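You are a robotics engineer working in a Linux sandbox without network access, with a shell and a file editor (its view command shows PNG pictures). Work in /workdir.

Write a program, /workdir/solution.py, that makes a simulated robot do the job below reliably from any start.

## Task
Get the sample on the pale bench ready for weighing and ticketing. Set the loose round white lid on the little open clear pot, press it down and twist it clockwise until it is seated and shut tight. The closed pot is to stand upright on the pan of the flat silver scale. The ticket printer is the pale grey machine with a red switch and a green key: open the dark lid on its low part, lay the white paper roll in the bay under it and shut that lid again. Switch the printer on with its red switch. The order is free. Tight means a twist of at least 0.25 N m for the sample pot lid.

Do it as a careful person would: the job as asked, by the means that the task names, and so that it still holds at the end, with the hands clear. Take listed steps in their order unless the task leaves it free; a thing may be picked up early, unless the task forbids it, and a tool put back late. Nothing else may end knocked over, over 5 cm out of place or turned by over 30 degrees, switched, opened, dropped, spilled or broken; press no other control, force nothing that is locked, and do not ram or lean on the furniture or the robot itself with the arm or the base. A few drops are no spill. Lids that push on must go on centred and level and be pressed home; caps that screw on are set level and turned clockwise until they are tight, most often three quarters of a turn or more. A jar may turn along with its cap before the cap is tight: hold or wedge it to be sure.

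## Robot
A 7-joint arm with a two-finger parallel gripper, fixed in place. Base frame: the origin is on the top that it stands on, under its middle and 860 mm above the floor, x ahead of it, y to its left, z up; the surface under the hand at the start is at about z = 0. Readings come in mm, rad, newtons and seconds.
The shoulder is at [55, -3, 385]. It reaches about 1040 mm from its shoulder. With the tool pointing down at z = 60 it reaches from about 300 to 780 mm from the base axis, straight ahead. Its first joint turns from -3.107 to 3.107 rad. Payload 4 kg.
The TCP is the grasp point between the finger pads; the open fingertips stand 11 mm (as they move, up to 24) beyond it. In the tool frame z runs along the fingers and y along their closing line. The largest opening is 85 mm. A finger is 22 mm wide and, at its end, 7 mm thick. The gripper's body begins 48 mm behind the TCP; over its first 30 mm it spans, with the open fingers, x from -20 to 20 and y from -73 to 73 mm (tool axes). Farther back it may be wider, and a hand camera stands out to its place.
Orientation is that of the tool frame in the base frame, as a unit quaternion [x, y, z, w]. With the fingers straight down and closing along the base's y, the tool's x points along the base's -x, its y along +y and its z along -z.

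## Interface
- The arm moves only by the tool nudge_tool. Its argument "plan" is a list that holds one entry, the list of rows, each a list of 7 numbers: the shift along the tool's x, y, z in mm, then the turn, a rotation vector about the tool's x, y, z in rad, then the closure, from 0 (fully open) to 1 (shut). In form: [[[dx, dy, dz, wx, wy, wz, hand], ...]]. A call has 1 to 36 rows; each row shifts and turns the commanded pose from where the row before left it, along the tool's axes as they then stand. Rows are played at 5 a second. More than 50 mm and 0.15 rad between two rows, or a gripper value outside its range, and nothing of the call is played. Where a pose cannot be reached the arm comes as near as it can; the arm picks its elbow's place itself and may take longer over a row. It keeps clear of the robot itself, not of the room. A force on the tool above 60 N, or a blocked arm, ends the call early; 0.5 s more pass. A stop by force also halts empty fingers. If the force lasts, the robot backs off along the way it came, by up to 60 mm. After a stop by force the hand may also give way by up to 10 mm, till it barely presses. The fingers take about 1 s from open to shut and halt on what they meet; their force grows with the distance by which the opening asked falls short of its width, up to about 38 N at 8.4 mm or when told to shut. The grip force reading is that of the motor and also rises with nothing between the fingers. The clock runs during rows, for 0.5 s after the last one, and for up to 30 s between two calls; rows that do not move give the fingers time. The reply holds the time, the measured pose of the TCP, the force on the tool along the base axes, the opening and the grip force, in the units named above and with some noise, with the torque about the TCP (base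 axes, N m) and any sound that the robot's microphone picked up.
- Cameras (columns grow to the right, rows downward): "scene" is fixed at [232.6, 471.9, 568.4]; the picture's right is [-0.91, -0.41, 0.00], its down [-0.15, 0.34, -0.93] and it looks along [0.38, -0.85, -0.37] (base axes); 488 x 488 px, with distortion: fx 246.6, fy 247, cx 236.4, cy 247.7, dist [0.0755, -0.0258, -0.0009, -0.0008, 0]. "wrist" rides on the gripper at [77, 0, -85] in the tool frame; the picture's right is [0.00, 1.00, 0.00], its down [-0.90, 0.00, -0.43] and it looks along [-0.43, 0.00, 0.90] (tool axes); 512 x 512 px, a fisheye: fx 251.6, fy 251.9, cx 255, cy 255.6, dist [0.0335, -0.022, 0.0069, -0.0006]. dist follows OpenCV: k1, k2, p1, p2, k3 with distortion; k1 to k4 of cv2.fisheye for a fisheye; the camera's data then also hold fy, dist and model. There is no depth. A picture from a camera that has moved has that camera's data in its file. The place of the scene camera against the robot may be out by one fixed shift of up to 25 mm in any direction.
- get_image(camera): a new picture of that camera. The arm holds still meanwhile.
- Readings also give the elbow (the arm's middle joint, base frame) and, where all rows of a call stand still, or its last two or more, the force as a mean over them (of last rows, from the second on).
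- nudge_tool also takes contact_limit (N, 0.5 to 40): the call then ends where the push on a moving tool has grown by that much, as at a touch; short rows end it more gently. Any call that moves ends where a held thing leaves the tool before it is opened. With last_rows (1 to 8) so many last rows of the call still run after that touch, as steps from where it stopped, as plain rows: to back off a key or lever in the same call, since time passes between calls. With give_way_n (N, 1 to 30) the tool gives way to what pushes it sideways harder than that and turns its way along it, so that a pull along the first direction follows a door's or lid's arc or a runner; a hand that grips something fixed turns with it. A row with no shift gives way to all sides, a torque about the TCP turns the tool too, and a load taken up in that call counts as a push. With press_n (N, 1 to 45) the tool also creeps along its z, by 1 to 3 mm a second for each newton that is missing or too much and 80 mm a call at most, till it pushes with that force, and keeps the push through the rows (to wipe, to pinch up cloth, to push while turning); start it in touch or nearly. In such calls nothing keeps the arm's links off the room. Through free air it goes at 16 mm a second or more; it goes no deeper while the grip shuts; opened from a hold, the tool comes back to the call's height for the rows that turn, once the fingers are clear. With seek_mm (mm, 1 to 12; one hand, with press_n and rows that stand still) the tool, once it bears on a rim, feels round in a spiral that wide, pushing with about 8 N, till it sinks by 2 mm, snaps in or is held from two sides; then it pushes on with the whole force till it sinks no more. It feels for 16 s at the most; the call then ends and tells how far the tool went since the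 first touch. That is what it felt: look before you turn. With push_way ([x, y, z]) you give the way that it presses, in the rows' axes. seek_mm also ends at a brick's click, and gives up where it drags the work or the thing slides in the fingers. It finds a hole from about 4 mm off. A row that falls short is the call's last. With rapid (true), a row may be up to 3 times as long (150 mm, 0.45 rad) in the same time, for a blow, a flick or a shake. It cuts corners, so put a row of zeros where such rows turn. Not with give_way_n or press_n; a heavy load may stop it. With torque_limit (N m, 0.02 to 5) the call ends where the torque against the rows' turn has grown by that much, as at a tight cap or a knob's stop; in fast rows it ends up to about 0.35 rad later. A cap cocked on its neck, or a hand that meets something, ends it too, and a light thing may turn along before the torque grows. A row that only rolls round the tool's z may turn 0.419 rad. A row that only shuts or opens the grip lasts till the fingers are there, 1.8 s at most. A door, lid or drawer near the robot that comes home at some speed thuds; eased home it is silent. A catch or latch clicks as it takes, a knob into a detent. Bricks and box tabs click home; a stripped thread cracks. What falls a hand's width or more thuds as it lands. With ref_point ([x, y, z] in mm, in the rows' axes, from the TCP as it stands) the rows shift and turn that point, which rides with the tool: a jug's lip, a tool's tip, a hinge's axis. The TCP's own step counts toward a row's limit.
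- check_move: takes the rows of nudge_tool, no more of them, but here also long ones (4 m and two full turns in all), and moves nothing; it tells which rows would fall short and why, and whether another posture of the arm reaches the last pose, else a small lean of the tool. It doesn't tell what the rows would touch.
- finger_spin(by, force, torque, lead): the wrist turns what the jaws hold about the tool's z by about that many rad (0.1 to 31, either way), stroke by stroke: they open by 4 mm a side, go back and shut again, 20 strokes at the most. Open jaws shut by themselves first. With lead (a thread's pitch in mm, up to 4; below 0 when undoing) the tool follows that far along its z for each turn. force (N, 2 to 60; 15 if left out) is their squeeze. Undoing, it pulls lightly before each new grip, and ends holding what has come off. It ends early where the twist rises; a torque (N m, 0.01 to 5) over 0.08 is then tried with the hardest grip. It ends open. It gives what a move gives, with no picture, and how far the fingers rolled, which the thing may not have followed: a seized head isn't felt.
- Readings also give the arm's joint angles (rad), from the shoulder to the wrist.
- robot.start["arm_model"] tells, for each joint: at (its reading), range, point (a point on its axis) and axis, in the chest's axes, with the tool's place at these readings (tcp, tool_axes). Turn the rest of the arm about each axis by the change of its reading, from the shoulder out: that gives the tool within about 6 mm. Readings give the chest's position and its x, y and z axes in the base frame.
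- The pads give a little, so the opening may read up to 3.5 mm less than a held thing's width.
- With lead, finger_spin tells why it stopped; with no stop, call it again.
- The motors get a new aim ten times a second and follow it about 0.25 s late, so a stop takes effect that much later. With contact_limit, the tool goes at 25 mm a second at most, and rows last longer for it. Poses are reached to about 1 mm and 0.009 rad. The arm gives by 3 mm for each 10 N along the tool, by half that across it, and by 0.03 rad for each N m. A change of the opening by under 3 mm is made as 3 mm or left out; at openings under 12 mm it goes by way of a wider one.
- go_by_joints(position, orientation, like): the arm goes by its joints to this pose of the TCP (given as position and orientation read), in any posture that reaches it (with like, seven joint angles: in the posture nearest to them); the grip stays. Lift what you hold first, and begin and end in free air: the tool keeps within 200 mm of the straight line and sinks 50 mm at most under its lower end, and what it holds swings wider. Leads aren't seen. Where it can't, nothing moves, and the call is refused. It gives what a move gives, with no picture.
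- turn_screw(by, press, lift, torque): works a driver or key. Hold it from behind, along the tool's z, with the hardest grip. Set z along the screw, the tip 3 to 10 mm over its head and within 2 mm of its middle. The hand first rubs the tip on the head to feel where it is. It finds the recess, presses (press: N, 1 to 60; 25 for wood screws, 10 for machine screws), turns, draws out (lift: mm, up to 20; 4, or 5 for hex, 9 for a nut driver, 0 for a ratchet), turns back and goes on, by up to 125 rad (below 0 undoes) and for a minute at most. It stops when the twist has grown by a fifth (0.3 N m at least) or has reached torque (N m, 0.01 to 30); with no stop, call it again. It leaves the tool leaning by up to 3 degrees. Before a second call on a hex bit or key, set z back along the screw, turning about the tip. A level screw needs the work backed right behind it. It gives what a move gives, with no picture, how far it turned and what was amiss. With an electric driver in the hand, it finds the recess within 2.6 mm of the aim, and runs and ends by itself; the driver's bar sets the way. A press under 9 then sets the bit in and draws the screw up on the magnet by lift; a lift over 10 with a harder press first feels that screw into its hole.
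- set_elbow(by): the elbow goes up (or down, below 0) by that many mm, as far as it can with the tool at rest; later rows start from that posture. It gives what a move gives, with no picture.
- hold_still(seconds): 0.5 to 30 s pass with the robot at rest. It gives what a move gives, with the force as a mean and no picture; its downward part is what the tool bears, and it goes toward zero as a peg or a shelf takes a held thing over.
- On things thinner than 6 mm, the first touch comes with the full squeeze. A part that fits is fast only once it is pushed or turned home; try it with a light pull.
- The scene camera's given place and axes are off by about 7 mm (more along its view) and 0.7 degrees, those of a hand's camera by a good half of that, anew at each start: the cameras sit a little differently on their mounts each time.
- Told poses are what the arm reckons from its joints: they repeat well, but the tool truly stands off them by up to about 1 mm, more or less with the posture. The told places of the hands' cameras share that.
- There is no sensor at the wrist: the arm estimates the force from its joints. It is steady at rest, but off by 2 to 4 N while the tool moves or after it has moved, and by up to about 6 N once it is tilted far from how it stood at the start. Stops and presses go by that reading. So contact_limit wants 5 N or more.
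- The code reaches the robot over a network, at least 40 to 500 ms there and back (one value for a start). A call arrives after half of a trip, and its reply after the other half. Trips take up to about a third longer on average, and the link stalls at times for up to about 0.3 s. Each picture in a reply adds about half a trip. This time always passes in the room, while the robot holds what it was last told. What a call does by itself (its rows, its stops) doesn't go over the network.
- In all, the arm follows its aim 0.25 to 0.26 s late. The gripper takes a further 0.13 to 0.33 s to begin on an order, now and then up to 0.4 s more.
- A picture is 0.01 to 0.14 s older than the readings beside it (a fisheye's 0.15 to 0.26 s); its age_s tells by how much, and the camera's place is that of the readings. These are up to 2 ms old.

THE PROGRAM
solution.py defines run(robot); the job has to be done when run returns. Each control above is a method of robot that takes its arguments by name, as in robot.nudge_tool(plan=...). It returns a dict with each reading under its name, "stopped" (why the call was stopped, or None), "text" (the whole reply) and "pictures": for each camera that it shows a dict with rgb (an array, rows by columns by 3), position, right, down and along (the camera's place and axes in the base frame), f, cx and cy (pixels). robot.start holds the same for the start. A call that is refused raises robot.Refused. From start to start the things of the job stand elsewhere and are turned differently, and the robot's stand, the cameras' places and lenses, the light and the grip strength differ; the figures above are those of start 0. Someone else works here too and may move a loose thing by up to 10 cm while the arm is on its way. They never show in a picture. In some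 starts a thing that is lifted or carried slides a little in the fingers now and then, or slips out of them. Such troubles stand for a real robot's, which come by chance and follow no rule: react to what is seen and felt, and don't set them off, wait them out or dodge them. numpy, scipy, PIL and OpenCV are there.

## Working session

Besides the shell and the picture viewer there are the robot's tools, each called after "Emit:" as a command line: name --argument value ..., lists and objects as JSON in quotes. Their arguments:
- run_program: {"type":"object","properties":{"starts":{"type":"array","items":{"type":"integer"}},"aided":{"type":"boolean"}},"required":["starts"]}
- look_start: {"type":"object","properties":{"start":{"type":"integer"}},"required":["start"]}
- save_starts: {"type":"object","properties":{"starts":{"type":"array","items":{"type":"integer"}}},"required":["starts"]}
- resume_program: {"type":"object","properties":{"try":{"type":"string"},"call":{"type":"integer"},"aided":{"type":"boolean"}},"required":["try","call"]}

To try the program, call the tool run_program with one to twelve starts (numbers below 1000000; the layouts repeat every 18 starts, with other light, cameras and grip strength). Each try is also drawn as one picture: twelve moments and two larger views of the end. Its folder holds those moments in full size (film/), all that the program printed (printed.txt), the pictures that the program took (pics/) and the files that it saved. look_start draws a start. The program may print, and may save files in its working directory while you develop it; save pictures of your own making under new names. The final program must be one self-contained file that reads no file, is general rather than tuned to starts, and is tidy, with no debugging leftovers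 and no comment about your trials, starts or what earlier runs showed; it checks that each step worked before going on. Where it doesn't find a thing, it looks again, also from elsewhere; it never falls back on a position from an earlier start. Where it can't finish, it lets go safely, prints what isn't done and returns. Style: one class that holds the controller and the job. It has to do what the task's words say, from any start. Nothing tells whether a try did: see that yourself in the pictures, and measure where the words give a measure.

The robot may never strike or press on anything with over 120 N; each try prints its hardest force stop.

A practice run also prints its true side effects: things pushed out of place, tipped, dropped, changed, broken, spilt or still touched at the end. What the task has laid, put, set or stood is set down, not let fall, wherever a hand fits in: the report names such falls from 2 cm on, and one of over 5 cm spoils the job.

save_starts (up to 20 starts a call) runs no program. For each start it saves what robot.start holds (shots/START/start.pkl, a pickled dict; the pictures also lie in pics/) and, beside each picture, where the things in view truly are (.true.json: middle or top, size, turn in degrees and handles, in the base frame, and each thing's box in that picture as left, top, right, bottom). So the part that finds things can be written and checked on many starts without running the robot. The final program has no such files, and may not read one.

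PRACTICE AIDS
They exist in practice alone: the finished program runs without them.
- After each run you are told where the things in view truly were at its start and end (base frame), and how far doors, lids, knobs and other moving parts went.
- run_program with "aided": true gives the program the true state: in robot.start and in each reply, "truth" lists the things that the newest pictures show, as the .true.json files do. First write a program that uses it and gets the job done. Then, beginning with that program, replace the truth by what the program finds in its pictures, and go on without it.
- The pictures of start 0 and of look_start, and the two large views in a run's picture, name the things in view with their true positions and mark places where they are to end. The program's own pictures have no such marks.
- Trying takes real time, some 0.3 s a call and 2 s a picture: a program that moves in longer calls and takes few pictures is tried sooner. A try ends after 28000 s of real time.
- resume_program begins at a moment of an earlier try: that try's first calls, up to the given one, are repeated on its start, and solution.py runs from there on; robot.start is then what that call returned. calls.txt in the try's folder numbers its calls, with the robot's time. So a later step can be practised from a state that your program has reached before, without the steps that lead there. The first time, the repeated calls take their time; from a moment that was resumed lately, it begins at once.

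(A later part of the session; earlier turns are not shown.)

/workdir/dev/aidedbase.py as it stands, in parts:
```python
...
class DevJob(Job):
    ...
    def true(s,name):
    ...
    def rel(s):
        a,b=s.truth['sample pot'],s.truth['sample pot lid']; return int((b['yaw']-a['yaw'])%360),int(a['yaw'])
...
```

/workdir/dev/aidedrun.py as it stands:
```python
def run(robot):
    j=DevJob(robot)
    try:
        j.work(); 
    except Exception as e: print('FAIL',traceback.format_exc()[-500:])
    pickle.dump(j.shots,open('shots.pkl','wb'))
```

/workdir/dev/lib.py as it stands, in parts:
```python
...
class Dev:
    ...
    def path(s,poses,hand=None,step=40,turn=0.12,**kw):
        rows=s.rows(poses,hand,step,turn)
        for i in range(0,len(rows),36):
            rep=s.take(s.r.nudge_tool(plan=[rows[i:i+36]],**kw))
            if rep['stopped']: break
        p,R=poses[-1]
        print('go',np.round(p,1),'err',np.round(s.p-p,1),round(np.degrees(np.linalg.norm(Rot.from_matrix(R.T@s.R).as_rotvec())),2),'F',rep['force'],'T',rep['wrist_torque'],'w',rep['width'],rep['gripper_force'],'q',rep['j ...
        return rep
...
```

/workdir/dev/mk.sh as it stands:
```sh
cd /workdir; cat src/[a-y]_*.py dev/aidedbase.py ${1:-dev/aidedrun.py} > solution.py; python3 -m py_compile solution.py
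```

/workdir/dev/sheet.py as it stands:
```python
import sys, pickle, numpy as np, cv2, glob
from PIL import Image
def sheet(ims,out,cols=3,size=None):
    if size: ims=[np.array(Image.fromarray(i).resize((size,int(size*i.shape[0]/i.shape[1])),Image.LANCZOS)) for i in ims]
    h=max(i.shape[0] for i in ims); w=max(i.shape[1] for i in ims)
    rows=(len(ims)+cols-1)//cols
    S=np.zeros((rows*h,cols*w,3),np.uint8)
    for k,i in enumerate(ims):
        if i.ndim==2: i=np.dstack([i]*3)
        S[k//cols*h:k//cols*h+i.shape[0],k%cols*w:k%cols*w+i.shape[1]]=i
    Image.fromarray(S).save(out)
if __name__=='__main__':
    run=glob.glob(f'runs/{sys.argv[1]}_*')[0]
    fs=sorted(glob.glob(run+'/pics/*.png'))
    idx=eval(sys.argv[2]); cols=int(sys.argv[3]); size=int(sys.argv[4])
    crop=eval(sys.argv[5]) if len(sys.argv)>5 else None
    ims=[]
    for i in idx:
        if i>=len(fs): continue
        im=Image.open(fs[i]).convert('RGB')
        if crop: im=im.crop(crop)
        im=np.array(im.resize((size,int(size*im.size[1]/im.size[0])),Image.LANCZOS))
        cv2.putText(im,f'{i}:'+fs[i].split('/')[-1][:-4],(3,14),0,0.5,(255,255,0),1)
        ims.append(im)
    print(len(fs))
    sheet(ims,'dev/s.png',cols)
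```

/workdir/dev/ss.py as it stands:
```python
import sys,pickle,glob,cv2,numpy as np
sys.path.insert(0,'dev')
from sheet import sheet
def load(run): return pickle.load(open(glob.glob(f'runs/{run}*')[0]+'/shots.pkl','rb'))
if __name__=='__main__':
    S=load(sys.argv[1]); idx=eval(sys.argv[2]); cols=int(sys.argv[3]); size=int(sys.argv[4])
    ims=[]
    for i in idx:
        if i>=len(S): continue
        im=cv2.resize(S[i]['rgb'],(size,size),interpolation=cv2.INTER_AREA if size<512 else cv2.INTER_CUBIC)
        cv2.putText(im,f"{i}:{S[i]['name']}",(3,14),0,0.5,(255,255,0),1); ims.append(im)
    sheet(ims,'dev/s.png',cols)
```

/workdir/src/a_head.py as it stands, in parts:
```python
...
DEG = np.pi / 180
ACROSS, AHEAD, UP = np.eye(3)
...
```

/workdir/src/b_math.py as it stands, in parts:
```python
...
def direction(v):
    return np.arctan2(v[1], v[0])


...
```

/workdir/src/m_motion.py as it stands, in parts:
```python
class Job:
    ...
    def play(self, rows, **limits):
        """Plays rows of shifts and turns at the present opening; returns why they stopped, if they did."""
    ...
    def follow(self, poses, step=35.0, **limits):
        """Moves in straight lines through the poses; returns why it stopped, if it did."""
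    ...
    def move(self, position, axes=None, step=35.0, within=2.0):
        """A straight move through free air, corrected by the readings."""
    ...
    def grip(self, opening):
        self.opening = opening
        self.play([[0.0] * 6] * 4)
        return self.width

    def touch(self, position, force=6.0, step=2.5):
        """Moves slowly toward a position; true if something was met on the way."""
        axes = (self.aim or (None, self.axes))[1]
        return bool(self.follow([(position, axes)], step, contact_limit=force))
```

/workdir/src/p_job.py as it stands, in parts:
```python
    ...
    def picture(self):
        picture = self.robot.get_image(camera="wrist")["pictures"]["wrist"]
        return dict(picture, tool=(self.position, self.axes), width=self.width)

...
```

Emit:
run_program --starts '[30,19,21,23,26]' --aided true

```text
start 30: the program ran to its end; ended at 233 s after 146 calls; force stops 0; side effects: none; picture: runs/021_start30/film.png
truly, at the start (base frame, mm): sample pot middle [694.0, -13.0, 20.0], turned 120.0 degrees; check scale pan top [540.0, 258.0, 18.0], turned 0.0 degrees; ticket roll lid middle [219.0, 439.0, 110.0], turned to -0.0 degrees (shut 0.0, open 105.0); ticket roll middle [322.0, -61.0, 26.0], turned 171.0 degrees; ticket station power switch middle [187.0, 364.0, 72.0], turned to -8.0 degrees (shut -8.0, open 8.0); spray bottle trigger middle [-88.0, 478.0, 225.0], turned to -0.0 degrees (shut 0.0, open 20.0); price ticket station middle [159.0, 421.0, 95.0], turned 0.0 degrees; spray bottle middle [-70.0, 510.0, 135.0], turned 60.0 degrees; green print key middle [242.0, 365.0, 73.0], slid to -0.0 (shut 0.0, open 4.0)
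truly, at the end (base frame, mm): sample pot middle [694.0, -13.0, 20.0], turned 120.0 degrees; check scale pan top [540.0, 258.0, 18.0], turned 0.0 degrees; ticket roll lid middle [219.0, 519.0, 172.0], turned to 104.4 degrees (shut 0.0, open 105.0); ticket roll middle [322.0, -61.0, 26.0], turned 171.0 degrees; ticket station power switch middle [187.0, 364.0, 72.0], turned to -8.0 degrees (shut -8.0, open 8.0)
truly, parts that move: ticket roll lid turns from 0 (shut) to 105 (open) degrees: -0 at the start, -0 to 104.4 on the way, 104.4 at the end; ticket station power switch turns from -8 (shut) to 8 (open) degrees: -8 at the start, -8 to -8 on the way, -8 at the end; spray bottle trigger turns from 0 (shut) to 20 (open) degrees: -0 at the start, -0 to -0 on the way, -0 at the end; green print key slides from 0 (shut) to 4 (open) mm: -0 at the start, -0 to -0 on the way, -0 at the end; slate blue tester bottle pump slides from 0 (shut) to 8 (open) mm: -0 at the start, -0 to -0 on the way, -0 at the end; check scale tare button slides from 0 (shut) to 2 (open) mm: -0 at the start, -0 to -0 on the way, -0 at the end; copper brown shampoo bottle pump slides from 0 (shut) to 8 (open) mm: -0 at the start, -0 to -0 on the way, -0 at the end
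reset calibrate [ 1.4  0.9  1.1  2.4 -1.1  0.5 -0.4] [ 0.8  0.   0.1  2.1  0.4  1.1 -1.7] 8.4
reset look_at_printer [-0.5  0.5 -1.1  2.2 -0.4  0.6  1.8] [ 0.3  0.2 -0.1  2.1 -0.8  1.1  2.2] 5.5
reset open_printer [-0.3  1.3 -0.6  2.2 -1.   0.3  3.1] [ 0.2  0.4 -0.   2.2  2.1 -1.2 -0.5] 16.7
Setback: it found no way there; nothing moved.
Setback: it found no way there; nothing moved.
Setback: it found no way there; nothing moved.
Setback: it found no way there; nothing moved.
Setback: it found no way there; nothing moved.
Setback: it found no way there; nothing moved.
Setback: it found no way there; nothing moved.
Setback: it found no way there; nothing moved.
Setback: it found no way there; nothing moved.
Setback: it found no way there; nothing moved.
Setback: it found no way there; nothing moved.
Setback: it found no way there; nothing moved.
Setback: it found no way there; nothing moved.
Setback: it found no way there; nothing moved.
Setback: it found no way there; nothing moved.
Setback: it found no way there; nothing moved.
Setback: it found no way there; nothing moved.
Setback: it found no way there; nothing moved.
Setback: it found no way there; nothing moved.
Setback: it found no way there; nothing moved.
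Not done: the paper roll is not in the shut printer; the printer is not switched on; the pot is not shut tight; the closed pot is not on the scale.

start 19: the program ran to its end; ended at 459 s after 185 calls; force stops 0; side effects: none; picture: runs/021_start19/film.png
truly, at the start (base frame, mm): sample pot middle [581.0, 38.0, 20.0], turned -107.0 degrees; check scale pan top [410.0, -258.0, 18.0], turned 180.0 degrees; ticket roll lid middle [731.0, -439.0, 110.0], turned to -0.0 degrees (shut 0.0, open 105.0); ticket roll middle [690.0, -76.0, 26.0], turned 151.0 degrees; copper brown shampoo bottle pump middle [182.0, -497.0, 206.0], slid to -0.0 (shut 0.0, open 8.0); slate blue tester bottle pump middle [310.0, -487.0, 194.0], slid to -0.0 (shut 0.0, open 8.0); sage green hair oil box flap middle [70.0, -478.0, 152.0], turned to -0.0 degrees (shut 0.0, open 160.0); white price ticket middle [300.0, -700.0, 457.0], turned 180.0 degrees; copper brown shampoo bottle middle [180.0, -500.0, 93.0], turned 180.0 degrees; slate blue tester bottle middle [310.0, -490.0, 88.0], turned 180.0 degrees; sage green hair oil box flap middle [-20.0, -458.0, 152.0], turned to -0.0 degrees (shut 0.0, open 160.0); white scalp cream tube middle [265.0, -740.0, 559.0], turned -30.0 degrees; white scalp cream tube middle [194.0, -740.0, 559.0], turned -179.0 degrees; sage green hair oil box middle [70.0, -480.0, 76.0], turned 174.0 degrees; navy hair mask tube middle [0.0, -330.0, 104.0], turned -168.0 degrees; hair oil box flap middle [-15.0, -188.0, 152.0], turned to -0.0 degrees (shut 0.0, open 160.0)
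truly, at the end (base frame, mm): sample pot middle [411.0, -257.0, 38.0], turned -168.0 degrees; check scale pan top [410.0, -258.0, 18.0], turned 180.0 degrees; ticket roll lid middle [731.0, -440.0, 110.0], turned to -0.0 degrees (shut 0.0, open 105.0); ticket station power switch middle [763.0, -365.0, 72.0], turned to 8.0 degrees (shut -8.0, open 8.0); sample pot lid middle [411.0, -257.0, 55.0], turned -129.0 degrees; check scale middle [410.0, -240.0, 9.0], turned 180.0 degrees; check scale tare button middle [355.0, -154.0, 19.0], slid to -0.0 (shut 0.0, open 2.0); slate blue tester bottle pump middle [310.0, -487.0, 194.0], slid to -0.0 (shut 0.0, open 8.0); slate blue tester bottle middle [310.0, -490.0, 88.0], turned 180.0 degrees; copper brown shampoo bottle pump middle [182.0, -497.0, 206.0], slid to -0.0 (shut 0.0, open 8.0); rubber stamp middle [600.0, -300.0, 39.0], turned -170.0 degrees; ink pad middle [480.0, -470.0, 8.0], turned 180.0 degrees; return slip card middle [630.0, -175.0, 0.0], turned -176.0 degrees; copper brown shampoo bottle middle [180.0, -500.0, 93.0], turned 180.0 degrees; sage green hair oil box flap middle [70.0, -478.0, 152.0], turned to -0.0 degrees (shut 0.0, open 160.0); hair oil box flap middle [-15.0, -188.0, 152.0], turned to -0.0 degrees (shut 0.0, open 160.0)
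truly, parts that move: ticket roll lid turns from 0 (shut) to 105 (open) degrees: -0 at the start, -0 to 104.9 on the way, -0 at the end; copper brown shampoo bottle pump slides from 0 (shut) to 8 (open) mm: -0 at the start, -0 to -0 on the way, -0 at the end; slate blue tester bottle pump slides from 0 (shut) to 8 (open) mm: -0 at the start, -0 to -0 on the way, -0 at the end; sage green hair oil box flap turns from 0 (shut) to 160 (open) degrees: -0 at the start, -0 to -0 on the way, -0 at the end; sage green hair oil box flap turns from 0 (shut) to 160 (open) degrees: -0 at the start, -0 to -0 on the way, -0 at the end; hair oil box flap turns from 0 (shut) to 160 (open) degrees: -0 at the start, -0 to -0 on the way, -0 at the end; plum shampoo box flap turns from 0 (shut) to 160 (open) degrees: -0 at the start, -0 to -0 on the way, -0 at the end; coral body wash bottle pump slides from 0 (shut) to 8 (open) mm: -0 at the start, -0 to -0 on the way, -0 at the end
reset calibrate [ 0.1  0.6  0.2  2.1 -1.   0.1  1. ] [-0.   0.2  0.   1.9  0.   0.8 -0.1] 5.9
reset open_printer [ 0.4  1.5  1.   1.5  0.5  0.  -1.9] [-0.1  0.7  0.   1.5 -1.7 -0.7  1.1] 17.5
reset look_at_printer [-0.3  0.7 -0.2  1.4 -2.1 -0.9  1.6] [-0.2  0.7  0.   1.3  0.7  0.8 -1.4] 12.7
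held roll [-1.6  0.2  0.6] 8
bay 16.0 [-2.8 56.  94.3] 94.4
reset shut_printer [-1.5  1.1 -1.   1.4  0.8  0.2  0.1] [-1.2  0.9 -0.4  1.4 -1.1  0.3  1.7] 5.3
reset look_at_printer [-1.3  1.1 -1.2  1.7 -1.  -0.5  1.8] [-1.   0.7 -0.5  1.7  0.2 -0.2  0.2] 4.8
reset switch_on [ 0.4  1.5  1.   1.5  0.4  0.1 -1.8] [-0.1  0.8 -0.   1.5 -1.7 -0.8  1.2] 19.5
reset look_at_printer [-0.3  0.7 -0.2  1.4 -2.1 -0.8  1.6] [-0.2  0.7  0.   1.3  0.7  0.8 -1.4] 12.0
reset switch_on [ 0.4  1.4  0.9  1.5  1.   0.1 -2.3] [-0.1  0.8 -0.   1.5 -1.7 -0.8  1.2] 16.9
reset look_at_printer [-0.3  0.7 -0.2  1.4 -2.1 -0.9  1.6] [-0.2  0.7  0.   1.3  0.7  0.8 -1.3] 11.4
held lid [ 0.2 -0.2  0.1] 0
neck [ 0.  -0.3  0.6] (295, -107)
turned [ 4.4 -1.4 -2.8] (48, -135)
tight [11.9  0.8 -1.5] 43.2 (40, -163)
tight [12.7  1.3  0. ] 4.8 (39, -168) row 6: the torque g
The job is done.

start 21: the program ran to its end; ended at 420 s after 199 calls; force stops 0; side effects: ticket roll was let fall 2 cm into its place; picture: runs/021_start21/film.png
truly, at the start (base frame, mm): sample pot middle [275.0, 137.0, 20.0], turned 178.0 degrees; check scale pan top [410.0, -258.0, 18.0], turned 180.0 degrees; ticket roll lid middle [731.0, -439.0, 110.0], turned to -0.0 degrees (shut 0.0, open 105.0); ticket roll middle [783.0, -33.0, 26.0], turned 55.0 degrees; slate blue tester bottle pump middle [310.0, -487.0, 194.0], slid to -0.0 (shut 0.0, open 8.0); copper brown shampoo bottle pump middle [182.0, -496.0, 206.0], slid to -0.0 (shut 0.0, open 8.0); white price ticket middle [300.0, -700.0, 457.0], turned -180.0 degrees; slate blue tester bottle middle [310.0, -490.0, 88.0], turned -180.0 degrees; white scalp cream tube middle [340.0, -740.0, 559.0], turned -178.0 degrees; white scalp cream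 tube middle [265.0, -740.0, 559.0], turned -30.0 degrees; sage green hair oil box flap middle [70.0, -478.0, 152.0], turned to -0.0 degrees (shut 0.0, open 160.0)
truly, at the end (base frame, mm): sample pot middle [410.0, -259.0, 38.0], turned 113.0 degrees; check scale pan top [410.0, -258.0, 18.0], turned -180.0 degrees; ticket roll lid middle [732.0, -439.0, 110.0], turned to -0.0 degrees (shut 0.0, open 105.0); sample pot lid middle [410.0, -259.0, 55.0], turned -133.0 degrees; check scale middle [410.0, -240.0, 9.0], turned -180.0 degrees; check scale tare button middle [355.0, -154.0, 19.0], slid to -0.0 (shut 0.0, open 2.0); slate blue tester bottle pump middle [310.0, -487.0, 194.0], slid to -0.0 (shut 0.0, open 8.0); slate blue tester bottle middle [310.0, -490.0, 88.0], turned -180.0 degrees; copper brown shampoo bottle pump middle [182.0, -496.0, 206.0], slid to -0.0 (shut 0.0, open 8.0); rubber stamp middle [600.0, -300.0, 39.0], turned -170.0 degrees; ink pad middle [480.0, -470.0, 8.0], turned -180.0 degrees; return slip card middle [630.0, -175.0, 0.0], turned -176.0 degrees; copper brown shampoo bottle middle [180.0, -500.0, 93.0], turned 180.0 degrees; sage green hair oil box flap middle [70.0, -478.0, 152.0], turned to -0.0 degrees (shut 0.0, open 160.0); hair oil box flap middle [-15.0, -188.0, 152.0], turned to -0.0 degrees (shut 0.0, open 160.0); price ticket station plug middle [590.0, -558.0, 85.0], turned 180.0 degrees
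truly, parts that move: ticket roll lid turns from 0 (shut) to 105 (open) degrees: -0 at the start, -0 to 104.9 on the way, -0 at the end; slate blue tester bottle pump slides from 0 (shut) to 8 (open) mm: -0 at the start, -0 to -0 on the way, -0 at the end; copper brown shampoo bottle pump slides from 0 (shut) to 8 (open) mm: -0 at the start, -0 to -0 on the way, -0 at the end; sage green hair oil box flap turns from 0 (shut) to 160 (open) degrees: -0 at the start, -0 to -0 on the way, -0 at the end; plum shampoo box flap turns from 0 (shut) to 160 (open) degrees: -0 at the start, -0 to -0 on the way, -0 at the end; sage green hair oil box flap turns from 0 (shut) to 160 (open) degrees: -0 at the start, -0 to -0 on the way, -0 at the end; sage green hair oil box flap turns from 0 (shut) to 160 (open) degrees: -0 at the start, -0 to -0 on the way, -0 at the end; coral body wash bottle pump slides from 0 (shut) to 8 (open) mm: -0 at the start, -0 to -0 on the way, -0 at the end
reset calibrate [ 0.9  1.   1.1  1.9 -0.8  0.7 -0.6] [ 0.3  0.8  0.1  1.8  0.5  0.6 -1.7] 3.6
reset open_printer [ 0.4  1.5  1.   1.5  0.7  0.  -2.1] [-0.1  0.7 -0.   1.5 -1.7 -0.8  1.1] 17.6
reset look_at_printer [-0.3  0.7 -0.2  1.4 -2.1 -0.8  1.6] [-0.2  0.7  0.   1.3  0.7  0.8 -1.3] 12.5
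held roll [-0.2 -0.  -0.2] 8
bay 16.0 [-2.6 57.3 95. ] 94.4
reset shut_printer [-1.5  1.1 -1.   1.4  1.   0.2 -0.1] [-1.2  0.8 -0.3  1.4 -1.3  0.3  1.8] 5.6
reset look_at_printer [-1.3  1.1 -1.2  1.7 -1.  -0.6  1.9] [-0.9  0.7 -0.3  1.7  0.6 -0.2 -0.2] 5.4
reset switch_on [ 0.4  1.4  0.9  1.5  1.   0.1 -2.4] [-0.1  0.8 -0.   1.5 -1.7 -0.8  1.2] 15.7
reset look_at_printer [-0.3  0.7 -0.2  1.4 -2.1 -0.9  1.5] [-0.2  0.7  0.   1.3  0.7  0.8 -1.4] 14.0
reset switch_on [ 0.4  1.4  0.9  1.5  1.   0.1 -2.3] [-0.1  0.8 -0.   1.5 -1.7 -0.8  1.2] 15.6
reset look_at_printer [-0.3  0.7 -0.2  1.4 -2.1 -0.8  1.6] [-0.2  0.7  0.1  1.3  0.7  0.8 -1.3] 11.6
Setback: the fingers missed the pot.
held lid [-0.6 -0.5 -0.4] 0
neck [-0.2  0.   0.3] (12, 176)
turned [ 3.5 -0.8 -3.1] (124, 149)
tight [ 6.6  0.9 -1.1] 44.3 (115, 119)
tight [6.7 1.3 0.1] 6.1 (114, 113) row 7: the torque g
The job is done.

start 23: the program ran to its end; ended at 356 s after 161 calls; force stops 0; side effects: none; picture: runs/021_start23/film.png
truly, at the start (base frame, mm): sample pot middle [421.0, -77.0, 20.0], turned -110.0 degrees; check scale pan top [410.0, -258.0, 18.0], turned 180.0 degrees; ticket roll lid middle [731.0, -439.0, 110.0], turned to -0.0 degrees (shut 0.0, open 105.0); ticket roll middle [893.0, -10.0, 26.0], turned -74.0 degrees; ticket station power switch middle [763.0, -364.0, 72.0], turned to -8.0 degrees (shut -8.0, open 8.0); check scale tare button middle [355.0, -154.0, 19.0], slid to -0.0 (shut 0.0, open 2.0); slate blue tester bottle pump middle [310.0, -487.0, 194.0], slid to -0.0 (shut 0.0, open 8.0); check scale middle [410.0, -240.0, 9.0], turned 180.0 degrees; rubber stamp middle [600.0, -300.0, 39.0], turned -170.0 degrees; sample pot lid middle [570.0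, -40.0, 6.0], turned 180.0 degrees; copper brown shampoo bottle pump middle [182.0, -497.0, 206.0], slid to -0.0 (shut 0.0, open 8.0); return slip card middle [630.0, -175.0, 0.0], turned -176.0 degrees
truly, at the end (base frame, mm): sample pot middle [410.0, -258.0, 38.0], turned 177.0 degrees; check scale pan top [410.0, -258.0, 18.0], turned 180.0 degrees; ticket roll lid middle [731.0, -440.0, 110.0], turned to -0.0 degrees (shut 0.0, open 105.0); sample pot lid middle [410.0, -258.0, 55.0], turned -160.0 degrees; check scale middle [410.0, -240.0, 9.0], turned 180.0 degrees; check scale tare button middle [355.0, -154.0, 19.0], slid to -0.0 (shut 0.0, open 2.0); slate blue tester bottle pump middle [310.0, -487.0, 194.0], slid to -0.0 (shut 0.0, open 8.0); slate blue tester bottle middle [310.0, -490.0, 88.0], turned 180.0 degrees; copper brown shampoo bottle pump middle [182.0, -497.0, 206.0], slid to -0.0 (shut 0.0, open 8.0); rubber stamp middle [600.0, -300.0, 39.0], turned -170.0 degrees; ink pad middle [480.0, -470.0, 8.0], turned 180.0 degrees; return slip card middle [630.0, -175.0, 0.0], turned -176.0 degrees; copper brown shampoo bottle middle [180.0, -500.0, 93.0], turned 180.0 degrees; sage green hair oil box flap middle [70.0, -478.0, 152.0], turned to -0.0 degrees (shut 0.0, open 160.0); hair oil box flap middle [-15.0, -188.0, 152.0], turned to -0.0 degrees (shut 0.0, open 160.0); price ticket station plug middle [590.0, -558.0, 85.0], turned 180.0 degrees
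truly, parts that move: ticket roll lid turns from 0 (shut) to 105 (open) degrees: -0 at the start, -0 to 104.4 on the way, -0 at the end; ticket station power switch turns from -8 (shut) to 8 (open) degrees: -8 at the start, -8 to 8 on the way, 8 at the end; check scale tare button slides from 0 (shut) to 2 (open) mm: -0 at the start, -0 to -0 on the way, -0 at the end; slate blue tester bottle pump slides from 0 (shut) to 8 (open) mm: -0 at the start, -0 to -0 on the way, -0 at the end; copper brown shampoo bottle pump slides from 0 (shut) to 8 (open) mm: -0 at the start, -0 to -0 on the way, -0 at the end; plum shampoo box flap turns from 0 (shut) to 160 (open) degrees: -0 at the start, -0 to -0 on the way, -0 at the end; sage green hair oil box flap turns from 0 (shut) to 160 (open) degrees: -0 at the start, -0 to -0 on the way, -0 at the end; coral body wash bottle pump slides from 0 (shut) to 8 (open) mm: -0 at the start, -0 to -0 on the way, -0 at the end
reset calibrate [ 0.9  1.   1.   1.9 -0.7  0.7 -0.7] [ 0.4  0.8  0.1  1.8  0.5  0.6 -1.7] 3.6
reset open_printer [ 0.4  1.5  1.   1.5  0.7  0.  -2.1] [-0.1  0.7  0.   1.5 -1.7 -0.7  1.1] 17.3
reset look_at_printer [-0.3  0.7 -0.2  1.4 -2.1 -0.9  1.5] [-0.2  0.7  0.   1.3  0.7  0.8 -1.3] 11.8
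held roll [-0.6  0.2 -0.1] 26
bay 16.0 [-3.  57.  94.6] 94.4
reset shut_printer [-1.5  1.1 -1.   1.4  0.9  0.2  0.1] [-1.2  0.9 -0.4  1.4 -1.2  0.3  1.8] 5.3
reset look_at_printer [-1.3  1.  -1.2  1.7 -1.1 -0.5  1.9] [-0.9  0.7 -0.4  1.7  0.6 -0.2 -0.2] 5.5
reset switch_on [ 0.4  1.5  1.   1.5  0.4  0.1 -1.8] [-0.1  0.8  0.   1.5 -1.7 -0.8  1.2] 17.2
reset look_at_printer [-0.3  0.7 -0.2  1.4 -2.1 -0.9  1.5] [-0.2  0.7  0.   1.3  0.7  0.8 -1.3] 13.0
held lid [-0.8  0.3 -0.2] 0
neck [-0.6 -0.4  0. ] (282, -110)
turned [ 3.5 -2.  -3. ] (33, -136)
tight [ 5.9 -1.2 -2. ] 43.2 (24, -164)
tight [ 6.  -2.  -0.2] 7.6 (23, 177) row 13: the torque 
The job is done.

start 26: the program ran to its end; ended at 342 s after 169 calls; force stops 0; side effects: pot was dropped, not set down; picture: runs/021_start26/film.png
truly, at the start (base frame, mm): sample pot middle [366.0, 394.0, 20.0], turned 122.0 degrees; check scale pan top [437.0, 1.0, 18.0], turned -135.0 degrees; ticket roll lid middle [792.0, 101.0, 110.0], turned to -0.0 degrees (shut 0.0, open 105.0); ticket roll middle [639.0, 445.0, 26.0], turned -106.0 degrees; ticket station power switch middle [762.0, 176.0, 72.0], turned to -8.0 degrees (shut -8.0, open 8.0); slate blue tester bottle pump middle [528.0, -231.0, 194.0], slid to -0.0 (shut 0.0, open 8.0); copper brown shampoo bottle pump middle [444.0, -328.0, 206.0], slid to -0.0 (shut 0.0, open 8.0); white price ticket middle [671.0, -389.0, 457.0], turned -135.0 degrees
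truly, at the end (base frame, mm): check scale pan top [437.0, 1.0, 18.0], turned -135.0 degrees; ticket roll lid middle [792.0, 101.0, 110.0], turned to -0.0 degrees (shut 0.0, open 105.0); ticket station power switch middle [762.0, 176.0, 72.0], turned to 8.0 degrees (shut -8.0, open 8.0); check scale tare button middle [325.0, 36.0, 19.0], slid to -0.0 (shut 0.0, open 2.0); check scale middle [424.0, 14.0, 9.0], turned -135.0 degrees; slate blue tester bottle pump middle [528.0, -231.0, 194.0], slid to -0.0 (shut 0.0, open 8.0); copper brown shampoo bottle pump middle [444.0, -328.0, 206.0], slid to -0.0 (shut 0.0, open 8.0); slate blue tester bottle middle [530.0, -233.0, 88.0], turned -135.0 degrees; rubber stamp middle [601.0, 106.0, 39.0], turned -125.0 degrees; return slip card middle [534.0, 216.0, 0.0], turned -131.0 degrees; ink pad middle [636.0, -99.0, 8.0], turned -135.0 degrees; hair oil box flap middle [87.0, -249.0, 152.0], turned to -0.0 degrees (shut 0.0, open 160.0); copper brown shampoo bottle middle [445.0, -332.0, 93.0], turned -135.0 degrees; sage green hair oil box flap middle [352.0, -394.0, 152.0], turned to -0.0 degrees (shut 0.0, open 160.0); green print key middle [723.0, 136.0, 73.0], slid to -0.0 (shut 0.0, open 4.0); navy hair mask tube middle [198.0, -339.0, 104.0], turned -123.0 degrees
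truly, parts that move: ticket roll lid turns from 0 (shut) to 105 (open) degrees: -0 at the start, -0 to 104.6 on the way, -0 at the end; ticket station power switch turns from -8 (shut) to 8 (open) degrees: -8 at the start, -8 to 8 on the way, 8 at the end; slate blue tester bottle pump slides from 0 (shut) to 8 (open) mm: -0 at the start, -0 to -0 on the way, -0 at the end; copper brown shampoo bottle pump slides from 0 (shut) to 8 (open) mm: -0 at the start, -0 to -0 on the way, -0 at the end; hair oil box flap turns from 0 (shut) to 160 (open) degrees: -0 at the start, -0 to -0 on the way, -0 at the end; plum shampoo box flap turns from 0 (shut) to 160 (open) degrees: -0 at the start, -0 to -0 on the way, -0 at the end; conditioner flip lid turns from 0 (shut) to 150 (open) degrees: -0 at the start, -0 to -0 on the way, -0 at the end; conditioner flip lid turns from 0 (shut) to 150 (open) degrees: -0 at the start, -0 to -0 on the way, -0 at the end
reset calibrate [ 0.9  0.7 -0.3  2.1 -2.2 -0.7  0.8] [ 1.1  0.2 -0.   1.8  0.4  1.1 -1.6] 12.7
reset open_printer [ 1.3  1.6  1.2  1.8  0.7 -0.3 -2.3] [ 0.9  1.2  0.5  1.8 -0.9 -0.6 -0.1] 5.5
reset approach [ 0.6  1.4 -0.5  0.3 -2.7 -1.4  0.5] [ 0.7  1.   0.1  0.3 -0.1  1.7 -2.5] 19.4
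held roll [ 0.7 -0.2 -0.4] 6
bay 2.0 [ 2.5 56.9 90.1] 90.6
reset shut_printer [-0.9  1.2 -1.3  1.5  1.3  0.4 -0.1] [-0.7  0.9 -0.7  1.5 -0.9  0.2  1.7] 5.6
reset look_at_printer [-0.8  1.  -1.2  1.9 -0.9 -0.5  1.8] [-0.4  0.7 -0.5  1.9  0.6 -0.3 -0.1] 4.9
reset switch_on [ 1.3  1.5  1.1  1.8  0.5 -0.2 -2. ] [ 0.9  1.2  0.4  1.8 -1.1 -0.6  0. ] 5.4
reset approach [-0.1  1.3 -1.4  1.7 -1.6 -1.5  3.1] [ 0.6  0.4 -0.   1.5  0.   1.2  2.4] 10.9
held lid [0.1 0.3 0.6] 0
neck [ 0.3 -0.4  0.7] (117, 122)
turned [ 3.8  3.  -3.4] (229, 95)
tight [  2.3   3.3 -34.1] 18.6 (222, 62)
tight [  4.4   7.8 -43.6] 15.4 (221, 53) row 10: the torque 
Setback: the place is out of reach.
Setback: the place is out of reach.
Setback: the place is out of reach.
Setback: the place is out of reach.
Setback: the place is out of reach.
Not done: the closed pot is not on the scale.
```

```bash
cd /workdir; tail -22 runs/021_start26/calls.txt | tr '\n' ';'; ls runs/021_start26/film; python3 - <<'EOF'
import sys; sys.path.insert(0,'dev')
from ss import load
S=load('021_start26'); print(len(S),[s['name'] for s in S[-8:]]); print(S[-1]['truth']['sample pot'],S[-1]['truth']['sample pot lid'])
EOF
```

```text
148 316.0 s nudge_tool;149 318.8 s nudge_tool;150 319.7 s nudge_tool;151 320.0 s get_image;152 321.8 s nudge_tool;153 323.3 s nudge_tool;154 324.3 s nudge_tool;155 325.3 s nudge_tool;156 325.6 s get_image;157 327.3 s nudge_tool;158 328.9 s nudge_tool;159 329.9 s nudge_tool;160 330.8 s nudge_tool;161 331.1 s get_image;162 332.8 s nudge_tool;163 334.4 s nudge_tool;164 335.4 s nudge_tool;165 336.4 s nudge_tool;166 336.7 s get_image;167 338.4 s nudge_tool;168 340.0 s nudge_tool;169 341.6 s nudge_tool;00_0s.png
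01_20s.png
02_39s.png
03_65s.png
04_88s.png
05_109s.png
06_155s.png
07_184s.png
08_217s.png
09_256s.png
10_301s.png
11_342s.png
28 ['pot', 'closed pot', 'scale', 'closed pot', 'scale', 'scale', 'scale', 'scale']
{'name': 'sample pot', 'centre': [301.0, 397.0, -840.0], 'size': [45.0, 45.0, 40.0], 'yaw': -8.0, 'tilt': 0, 'foot_top_z': [-860.0, -820.0]} {'name': 'sample pot lid', 'centre': [295.0, 524.0, -117.0], 'size': [51.0, 51.0, 12.0], 'yaw': -107.0, 'tilt': 59, 'foot_top_z': [-145.0, -88.0]}
```

View /workdir/runs/021_start26/film.png

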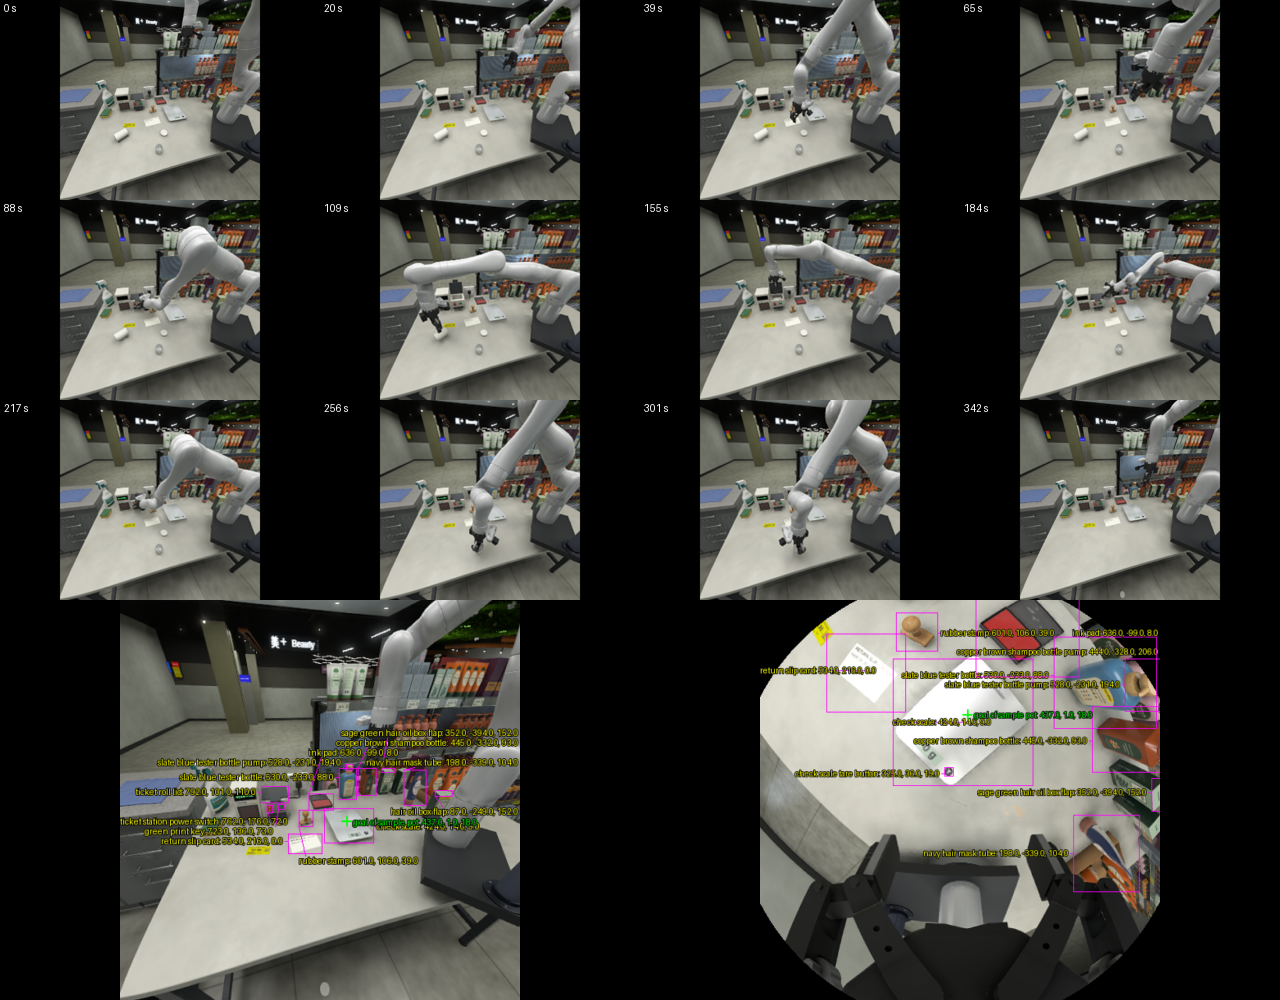

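```bash
cd /workdir; sed -n 126,146p runs/021_start26/calls.txt | tr '\n' ';'; cat > dev/e5.py <<'EOF'
def run(robot):
    j=DevJob(robot); j.opening=18.0
    def log(t):
        a,b=j.truth['sample pot'],j.truth['sample pot lid']
        print(t,np.round(j.position,1),'w',j.width,'gf',j.reading['gripper_force'],'F',j.reading['force'],a['centre'],a['tilt'],j.rel(),(j.reading['stopped'] or '')[:40])
    log('start')
    for k in range(2): j.play([[0.0]*6]*2,press_n=45.0); log('press')
    for k in range(7): j.play([[0,0,0,0,0,0.05]]*2,press_n=45.0); log('turn')
EOF
sh dev/mk.sh dev/e5.py
```

```text
126 273.6 s nudge_tool;127 274.5 s nudge_tool;128 276.8 s set_elbow;129 283.0 s nudge_tool;130 284.0 s nudge_tool;131 284.4 s get_image;132 286.2 s nudge_tool;133 287.2 s nudge_tool;134 289.7 s nudge_tool;135 294.3 s nudge_tool;136 298.2 s nudge_tool;137 300.3 s nudge_tool;138 301.3 s nudge_tool;139 302.3 s nudge_tool;140 303.6 s nudge_tool;141 307.0 s nudge_tool;142 307.9 s nudge_tool;143 308.2 s get_image;144 311.4 s nudge_tool;145 312.4 s nudge_tool;146 312.7 s get_image;
```

Emit:
resume_program --try "021_start26" --call 134 --aided true

```text
start 26: the program ran to its end; ended at 302 s after 9 calls; force stops 0; side effects: pot/cap is still touched; picture: runs/022_start26/film.png
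truly, at the start (base frame, mm): sample pot middle [366.0, 394.0, 20.0], turned 122.0 degrees; check scale pan top [437.0, 1.0, 18.0], turned -135.0 degrees; ticket roll lid middle [792.0, 101.0, 110.0], turned to -0.0 degrees (shut 0.0, open 105.0); ticket roll middle [639.0, 445.0, 26.0], turned -106.0 degrees; ticket station power switch middle [762.0, 176.0, 72.0], turned to -8.0 degrees (shut -8.0, open 8.0); slate blue tester bottle pump middle [528.0, -231.0, 194.0], slid to -0.0 (shut 0.0, open 8.0); copper brown shampoo bottle pump middle [444.0, -328.0, 206.0], slid to -0.0 (shut 0.0, open 8.0); white price ticket middle [671.0, -389.0, 457.0], turned -135.0 degrees
truly, at the end (base frame, mm): sample pot middle [377.0, 406.0, 20.0], turned 65.0 degrees; check scale pan top [437.0, 1.0, 18.0], turned -135.0 degrees; ticket roll lid middle [792.0, 101.0, 110.0], turned to -0.0 degrees (shut 0.0, open 105.0); ticket station power switch middle [762.0, 176.0, 72.0], turned to 8.0 degrees (shut -8.0, open 8.0); sample pot lid middle [377.0, 406.0, 37.0], turned -76.0 degrees; return slip card middle [534.0, 216.0, 0.0], turned -131.0 degrees; old yellow offer ticket middle [672.0, 346.0, 0.0], turned -147.0 degrees; rubber stamp middle [601.0, 106.0, 39.0], turned -125.0 degrees; check scale middle [424.0, 14.0, 9.0], turned -135.0 degrees; green print key middle [723.0, 136.0, 73.0], slid to -0.0 (shut 0.0, open 4.0)
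truly, parts that move: ticket roll lid turns from 0 (shut) to 105 (open) degrees: -0 at the start, -0 to 104.6 on the way, -0 at the end; ticket station power switch turns from -8 (shut) to 8 (open) degrees: -8 at the start, -8 to 8 on the way, 8 at the end; slate blue tester bottle pump slides from 0 (shut) to 8 (open) mm: -0 at the start, -0 to -0 on the way, -0 at the end; copper brown shampoo bottle pump slides from 0 (shut) to 8 (open) mm: -0 at the start, -0 to -0 on the way, -0 at the end; hair oil box flap turns from 0 (shut) to 160 (open) degrees: -0 at the start, -0 to -0 on the way, -0 at the end; plum shampoo box flap turns from 0 (shut) to 160 (open) degrees: -0 at the start, -0 to -0 on the way, -0 at the end; conditioner flip lid turns from 0 (shut) to 150 (open) degrees: -0 at the start, -0 to -0 on the way, -0 at the end; conditioner flip lid turns from 0 (shut) to 150 (open) degrees: -0 at the start, -0 to -0 on the way, -0 at the end
start [370.6 397.7  67.4] w 18.1 gf 0.1 F [0.5, -0.7, 1.8] [370.0, 397.0, 20.0] 0 (229, 94) stopped in row 8: the force on the tool 
press [371.3 398.3  66.7] w 19.2 gf 2.0 F [-1.3, -3.9, 20.3] [370.0, 398.0, 20.0] 0 (229, 94) 
press [372.3 400.   66.2] w 18.1 gf 14.1 F [-4.7, -10.5, 42.8] [372.0, 400.0, 20.0] 0 (228, 95) 
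turn [373.  401.5  63.5] w 34.0 gf 12.3 F [-5.2, -7.6, 43.6] [373.0, 402.0, 20.0] 0 (226, 92) 
turn [373.8 402.8  63.5] w 34.0 gf 11.6 F [-3.3, -5.1, 43.6] [374.0, 403.0, 20.0] 0 (224, 89) 
turn [374.4 404.1  63.4] w 34.4 gf 12.6 F [-2.0, -4.2, 45.1] [374.0, 404.0, 19.0] 0 (223, 84) 
turn [375.  404.4  63.3] w 34.4 gf 12.9 F [-0.8, -2.5, 43.4] [375.0, 405.0, 19.0] 0 (221, 80) 
turn [375.8 405.4  63.2] w 34.9 gf 13.3 F [-1.2, -2.5, 45.1] [376.0, 406.0, 19.0] 0 (220, 76) 
turn [376.6 405.6  63.6] w 34.4 gf 12.3 F [-0.3, -2.2, 44.6] [377.0, 406.0, 19.0] 0 (220, 70) 
turn [377.  405.6  63.6] w 34.4 gf 13.6 F [-0.1, -2.1, 44.6] [377.0, 406.0, 20.0] 0 (220, 65)
```

```bash
cd /workdir; cat > dev/e5.py <<'EOF'
def run(robot):
    j=DevJob(robot); j.grip(0.0); j.touch(j.position-UP*12,6.0,1.5)
    def log(t):
        a,b=j.truth['sample pot'],j.truth['sample pot lid']
        print(t,np.round(j.position,1),'yaw',round(direction(j.axes[:,0])/DEG),'lid',b['yaw'],'w',j.width,'gf',j.reading['gripper_force'],'F',j.reading['force'],a['centre'][:2],a['tilt'],j.rel(),(j.reading['stopped'] or '')[:40])
    log('start')
    for k in range(2): j.play([[0.0]*6]*2,press_n=45.0); log('press')
    for k in range(4): j.play([[0,0,0,0,0,0.05]]*4,press_n=45.0); log('turn')
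    for t in (0.27,0.33,0.4): j.play([[0.0]*6]*3,press_n=45.0); j.play([[0,0,0,0,0,0.04]]*8,press_n=45.0,torque_limit=t); log(t)
EOF
sh dev/mk.sh dev/e5.py
```

```text
(no output)
```

Emit:
resume_program --try "021_start26" --call 133 --aided true

```text
start 26: the program ran to its end; ended at 313 s after 14 calls; force stops 0; side effects: pot/cap is still touched; picture: runs/023_start26/film.png
truly, at the start (base frame, mm): sample pot middle [366.0, 394.0, 20.0], turned 122.0 degrees; check scale pan top [437.0, 1.0, 18.0], turned -135.0 degrees; ticket roll lid middle [792.0, 101.0, 110.0], turned to -0.0 degrees (shut 0.0, open 105.0); ticket roll middle [639.0, 445.0, 26.0], turned -106.0 degrees; ticket station power switch middle [762.0, 176.0, 72.0], turned to -8.0 degrees (shut -8.0, open 8.0); slate blue tester bottle pump middle [528.0, -231.0, 194.0], slid to -0.0 (shut 0.0, open 8.0); copper brown shampoo bottle pump middle [444.0, -328.0, 206.0], slid to -0.0 (shut 0.0, open 8.0); white price ticket middle [671.0, -389.0, 457.0], turned -135.0 degrees
truly, at the end (base frame, mm): sample pot middle [377.0, 414.0, 19.0], turned 66.0 degrees; check scale pan top [437.0, 1.0, 18.0], turned -135.0 degrees; ticket roll lid middle [792.0, 101.0, 110.0], turned to -0.0 degrees (shut 0.0, open 105.0); ticket station power switch middle [762.0, 176.0, 72.0], turned to 8.0 degrees (shut -8.0, open 8.0); sample pot lid middle [378.0, 414.0, 37.0], turned -70.0 degrees; return slip card middle [534.0, 216.0, 0.0], turned -131.0 degrees; old yellow offer ticket middle [672.0, 346.0, 0.0], turned -147.0 degrees; check scale tare button middle [325.0, 36.0, 19.0], slid to -0.0 (shut 0.0, open 2.0); check scale middle [424.0, 14.0, 9.0], turned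 -135.0 degrees; green print key middle [723.0, 136.0, 73.0], slid to -0.0 (shut 0.0, open 4.0)
truly, parts that move: ticket roll lid turns from 0 (shut) to 105 (open) degrees: -0 at the start, -0 to 104.6 on the way, -0 at the end; ticket station power switch turns from -8 (shut) to 8 (open) degrees: -8 at the start, -8 to 8 on the way, 8 at the end; slate blue tester bottle pump slides from 0 (shut) to 8 (open) mm: -0 at the start, -0 to -0 on the way, -0 at the end; copper brown shampoo bottle pump slides from 0 (shut) to 8 (open) mm: -0 at the start, -0 to -0 on the way, -0 at the end; hair oil box flap turns from 0 (shut) to 160 (open) degrees: -0 at the start, -0 to -0 on the way, -0 at the end; plum shampoo box flap turns from 0 (shut) to 160 (open) degrees: -0 at the start, -0 to -0 on the way, -0 at the end; conditioner flip lid turns from 0 (shut) to 150 (open) degrees: -0 at the start, -0 to -0 on the way, -0 at the end; conditioner flip lid turns from 0 (shut) to 150 (open) degrees: -0 at the start, -0 to -0 on the way, -0 at the end
start [370.8 397.7  67.1] yaw 109 lid -37.0 w 0.0 gf 11.8 F [0.5, -1.5, 1.4] [370.0, 397.0] 0 (229, 94) stopped in row 8: the force on the tool 
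press [371.3 398.5  66.4] yaw 109 lid -37.0 w 0.0 gf 11.1 F [-1.7, -5.6, 22.8] [370.0, 398.0] 1 (229, 94) 
press [372.2 399.7  66.2] yaw 109 lid -37.0 w 0.0 gf 11.6 F [-4.5, -9.7, 41.3] [371.0, 399.0] 1 (229, 94) 
turn [373.7 402.4  65.8] yaw 98 lid -46.0 w 0.0 gf 11.8 F [-2.4, -5.5, 44.3] [373.0, 402.0] 0 (226, 88) 
turn [375.5 403.2  66. ] yaw 87 lid -50.0 w 0.0 gf 11.2 F [-1.4, -4.6, 43.0] [373.0, 403.0] 0 (225, 85) 
turn [376.7 403.8  65.9] yaw 76 lid -55.0 w 0.0 gf 10.9 F [0.6, -3.8, 42.7] [374.0, 404.0] 0 (224, 81) 
turn [378.1 403.8  66. ] yaw 64 lid -58.0 w 0.0 gf 11.2 F [2.6, -4.1, 45.7] [374.0, 404.0] 0 (224, 78) 
0.27 [377.9 404.1  67. ] yaw 60 lid -59.0 w 0.0 gf 11.7 F [-0.8, -2.0, 3.3] [373.0, 404.0] 0 (224, 77) stopped in row 3: the torque grew by the
0.33 [383.5 408.6  66.2] yaw 42 lid -65.0 w 0.0 gf 11.3 F [-0.3, -7.8, 46.8] [377.0, 411.0] 0 (224, 71) 
0.4 [385.2 409.2  66. ] yaw 24 lid -70.0 w 0.0 gf 10.9 F [0.3, -5.2, 44.8] [377.0, 414.0] 0 (224, 66)
```

```bash
cd /workdir; cat > dev/e5.py <<'EOF'
def run(robot):
    j=DevJob(robot); j.grip(0.0); j.touch(j.position-UP*12,6.0,1.5)
    def log(t):
        a,b=j.truth['sample pot'],j.truth['sample pot lid']
        print(t,np.round(j.position,1),'yaw',round(direction(j.axes[:,0])/DEG),'lid',b['yaw'],'w',j.width,'F',j.reading['force'],a['centre'][:2],a['tilt'],j.rel(),(j.reading['stopped'] or '')[:40])
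    j.play([[0.0]*6]*4,press_n=45.0); log('press')
    for k in range(2): j.play([[0,0,0,0,0,0.2]]*3,press_n=45.0); log('turn')
    j.play([[0,0,0,0,0,0.4]]*2,press_n=45.0); log('turn')
    j.play([[0,0,2.0,0,0,0]]); log('deeper')
    j.play([[0,0,0,0,0,0.2]]*3); log('turn')
EOF
sh dev/mk.sh dev/e5.py
```

```text
(no output)
```

Emit:
resume_program --try "021_start26" --call 133 --aided true

```text
start 26: the program ran to its end; ended at 301 s after 8 calls; force stops 0; side effects: pot/cap is still touched; picture: runs/024_start26/film.png
truly, at the start (base frame, mm): sample pot middle [366.0, 394.0, 20.0], turned 122.0 degrees; check scale pan top [437.0, 1.0, 18.0], turned -135.0 degrees; ticket roll lid middle [792.0, 101.0, 110.0], turned to -0.0 degrees (shut 0.0, open 105.0); ticket roll middle [639.0, 445.0, 26.0], turned -106.0 degrees; ticket station power switch middle [762.0, 176.0, 72.0], turned to -8.0 degrees (shut -8.0, open 8.0); slate blue tester bottle pump middle [528.0, -231.0, 194.0], slid to -0.0 (shut 0.0, open 8.0); copper brown shampoo bottle pump middle [444.0, -328.0, 206.0], slid to -0.0 (shut 0.0, open 8.0); white price ticket middle [671.0, -389.0, 457.0], turned -135.0 degrees
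truly, at the end (base frame, mm): sample pot middle [373.0, 414.0, 19.0], turned 46.0 degrees; check scale pan top [437.0, 1.0, 18.0], turned -135.0 degrees; ticket roll lid middle [792.0, 101.0, 110.0], turned to -0.0 degrees (shut 0.0, open 105.0); ticket station power switch middle [762.0, 176.0, 72.0], turned to 8.0 degrees (shut -8.0, open 8.0); sample pot lid middle [373.0, 414.0, 37.0], turned -92.0 degrees; return slip card middle [534.0, 216.0, 0.0], turned -131.0 degrees; old yellow offer ticket middle [672.0, 346.0, 0.0], turned -147.0 degrees; rubber stamp middle [601.0, 106.0, 39.0], turned -125.0 degrees; check scale middle [424.0, 14.0, 9.0], turned -135.0 degrees; green print key middle [723.0, 136.0, 73.0], slid to -0.0 (shut 0.0, open 4.0)
truly, parts that move: ticket roll lid turns from 0 (shut) to 105 (open) degrees: -0 at the start, -0 to -0 on the way, -0 at the end; ticket station power switch turns from -8 (shut) to 8 (open) degrees: -8 at the start, -8 to 8 on the way, 8 at the end; slate blue tester bottle pump slides from 0 (shut) to 8 (open) mm: -0 at the start, -0 to -0 on the way, -0 at the end; copper brown shampoo bottle pump slides from 0 (shut) to 8 (open) mm: -0 at the start, -0 to -0 on the way, -0 at the end; check scale tare button slides from 0 (shut) to 2 (open) mm: -0 at the start, -0 to -0 on the way, -0 at the end; green print key slides from 0 (shut) to 4 (open) mm: -0 at the start, -0 to -0 on the way, -0 at the end
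press [372.2 399.5  66.1] yaw 110 lid -37.0 w 0.0 F [-5.0, -9.5, 42.7] [371.0, 399.0] 1 (229, 94) 
turn [375.8 403.1  66. ] yaw 76 lid -52.0 w 0.0 F [-0.3, -4.4, 43.9] [373.0, 403.0] 0 (223, 85) 
turn [378.4 402.6  66. ] yaw 41 lid -58.0 w 0.0 F [1.7, -5.5, 44.8] [372.0, 404.0] 0 (223, 79) 
turn [377.1 402.6  65.9] yaw -4 lid -71.0 w 0.0 F [2.0, -5.5, 44.2] [371.0, 408.0] 0 (223, 66) 
deeper [377.4 403.4  65.9] yaw -5 lid -72.0 w 0.0 F [0.4, -7.0, 48.6] [371.0, 409.0] 0 (222, 66) 
turn [377.  405.3  65.8] yaw -39 lid -92.0 w 0.0 F [0.8, -3.9, 48.0] [373.0, 414.0] 0 (222, 46)
```

```bash
cd /workdir; cat > dev/e5.py <<'EOF'
def run(robot):
    j=DevJob(robot); A=j.axes
    def log(t):
        a,b=j.truth['sample pot'],j.truth['sample pot lid']
        print(t,np.round(j.position,1),'yaw',round(direction(j.axes[:,0])/DEG),'lid',b['yaw'],'w',j.width,j.reading['gripper_force'],'F',j.reading['force'],a['centre'][:2],a['tilt'],j.rel(),(j.reading['stopped'] or '')[:40])
    j.opening=18.0; j.move(j.position+UP*30)
    print([ (t,(j.play([[0,0,0,0,0,0.04*s]]*8,torque_limit=t) or '')[11:17]) for t,s in ((0.02,1),(0.04,-1),(0.06,1),(0.08,-1),(0.04,1),(0.03,-1))])
    j.grip(72.0); j.move(j.true('pot')[0]+UP*45,A); j.grip(0.0); log('grip'); j.grip(72.0); j.move(j.position+UP*40)
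    for w in (6.0,10.0,14.0):
        j.grip(w); j.picture(); c=j.true('pot')[0]; j.move(c+UP*75,A,within=0.8); j.touch(c+UP*60,6.0,1.5); log('touch')
        j.play([[0.0]*6]*4+[[0,0,0,0,0,0.15]]*5,press_n=45.0); log(w)
        j.follow([(j.position+UP*15,j.axes)]); j.follow([(j.position+UP*15,j.axes)]); j.move(c+UP*90,A)
EOF
sh dev/mk.sh dev/e5.py
```

```text
(no output)
```

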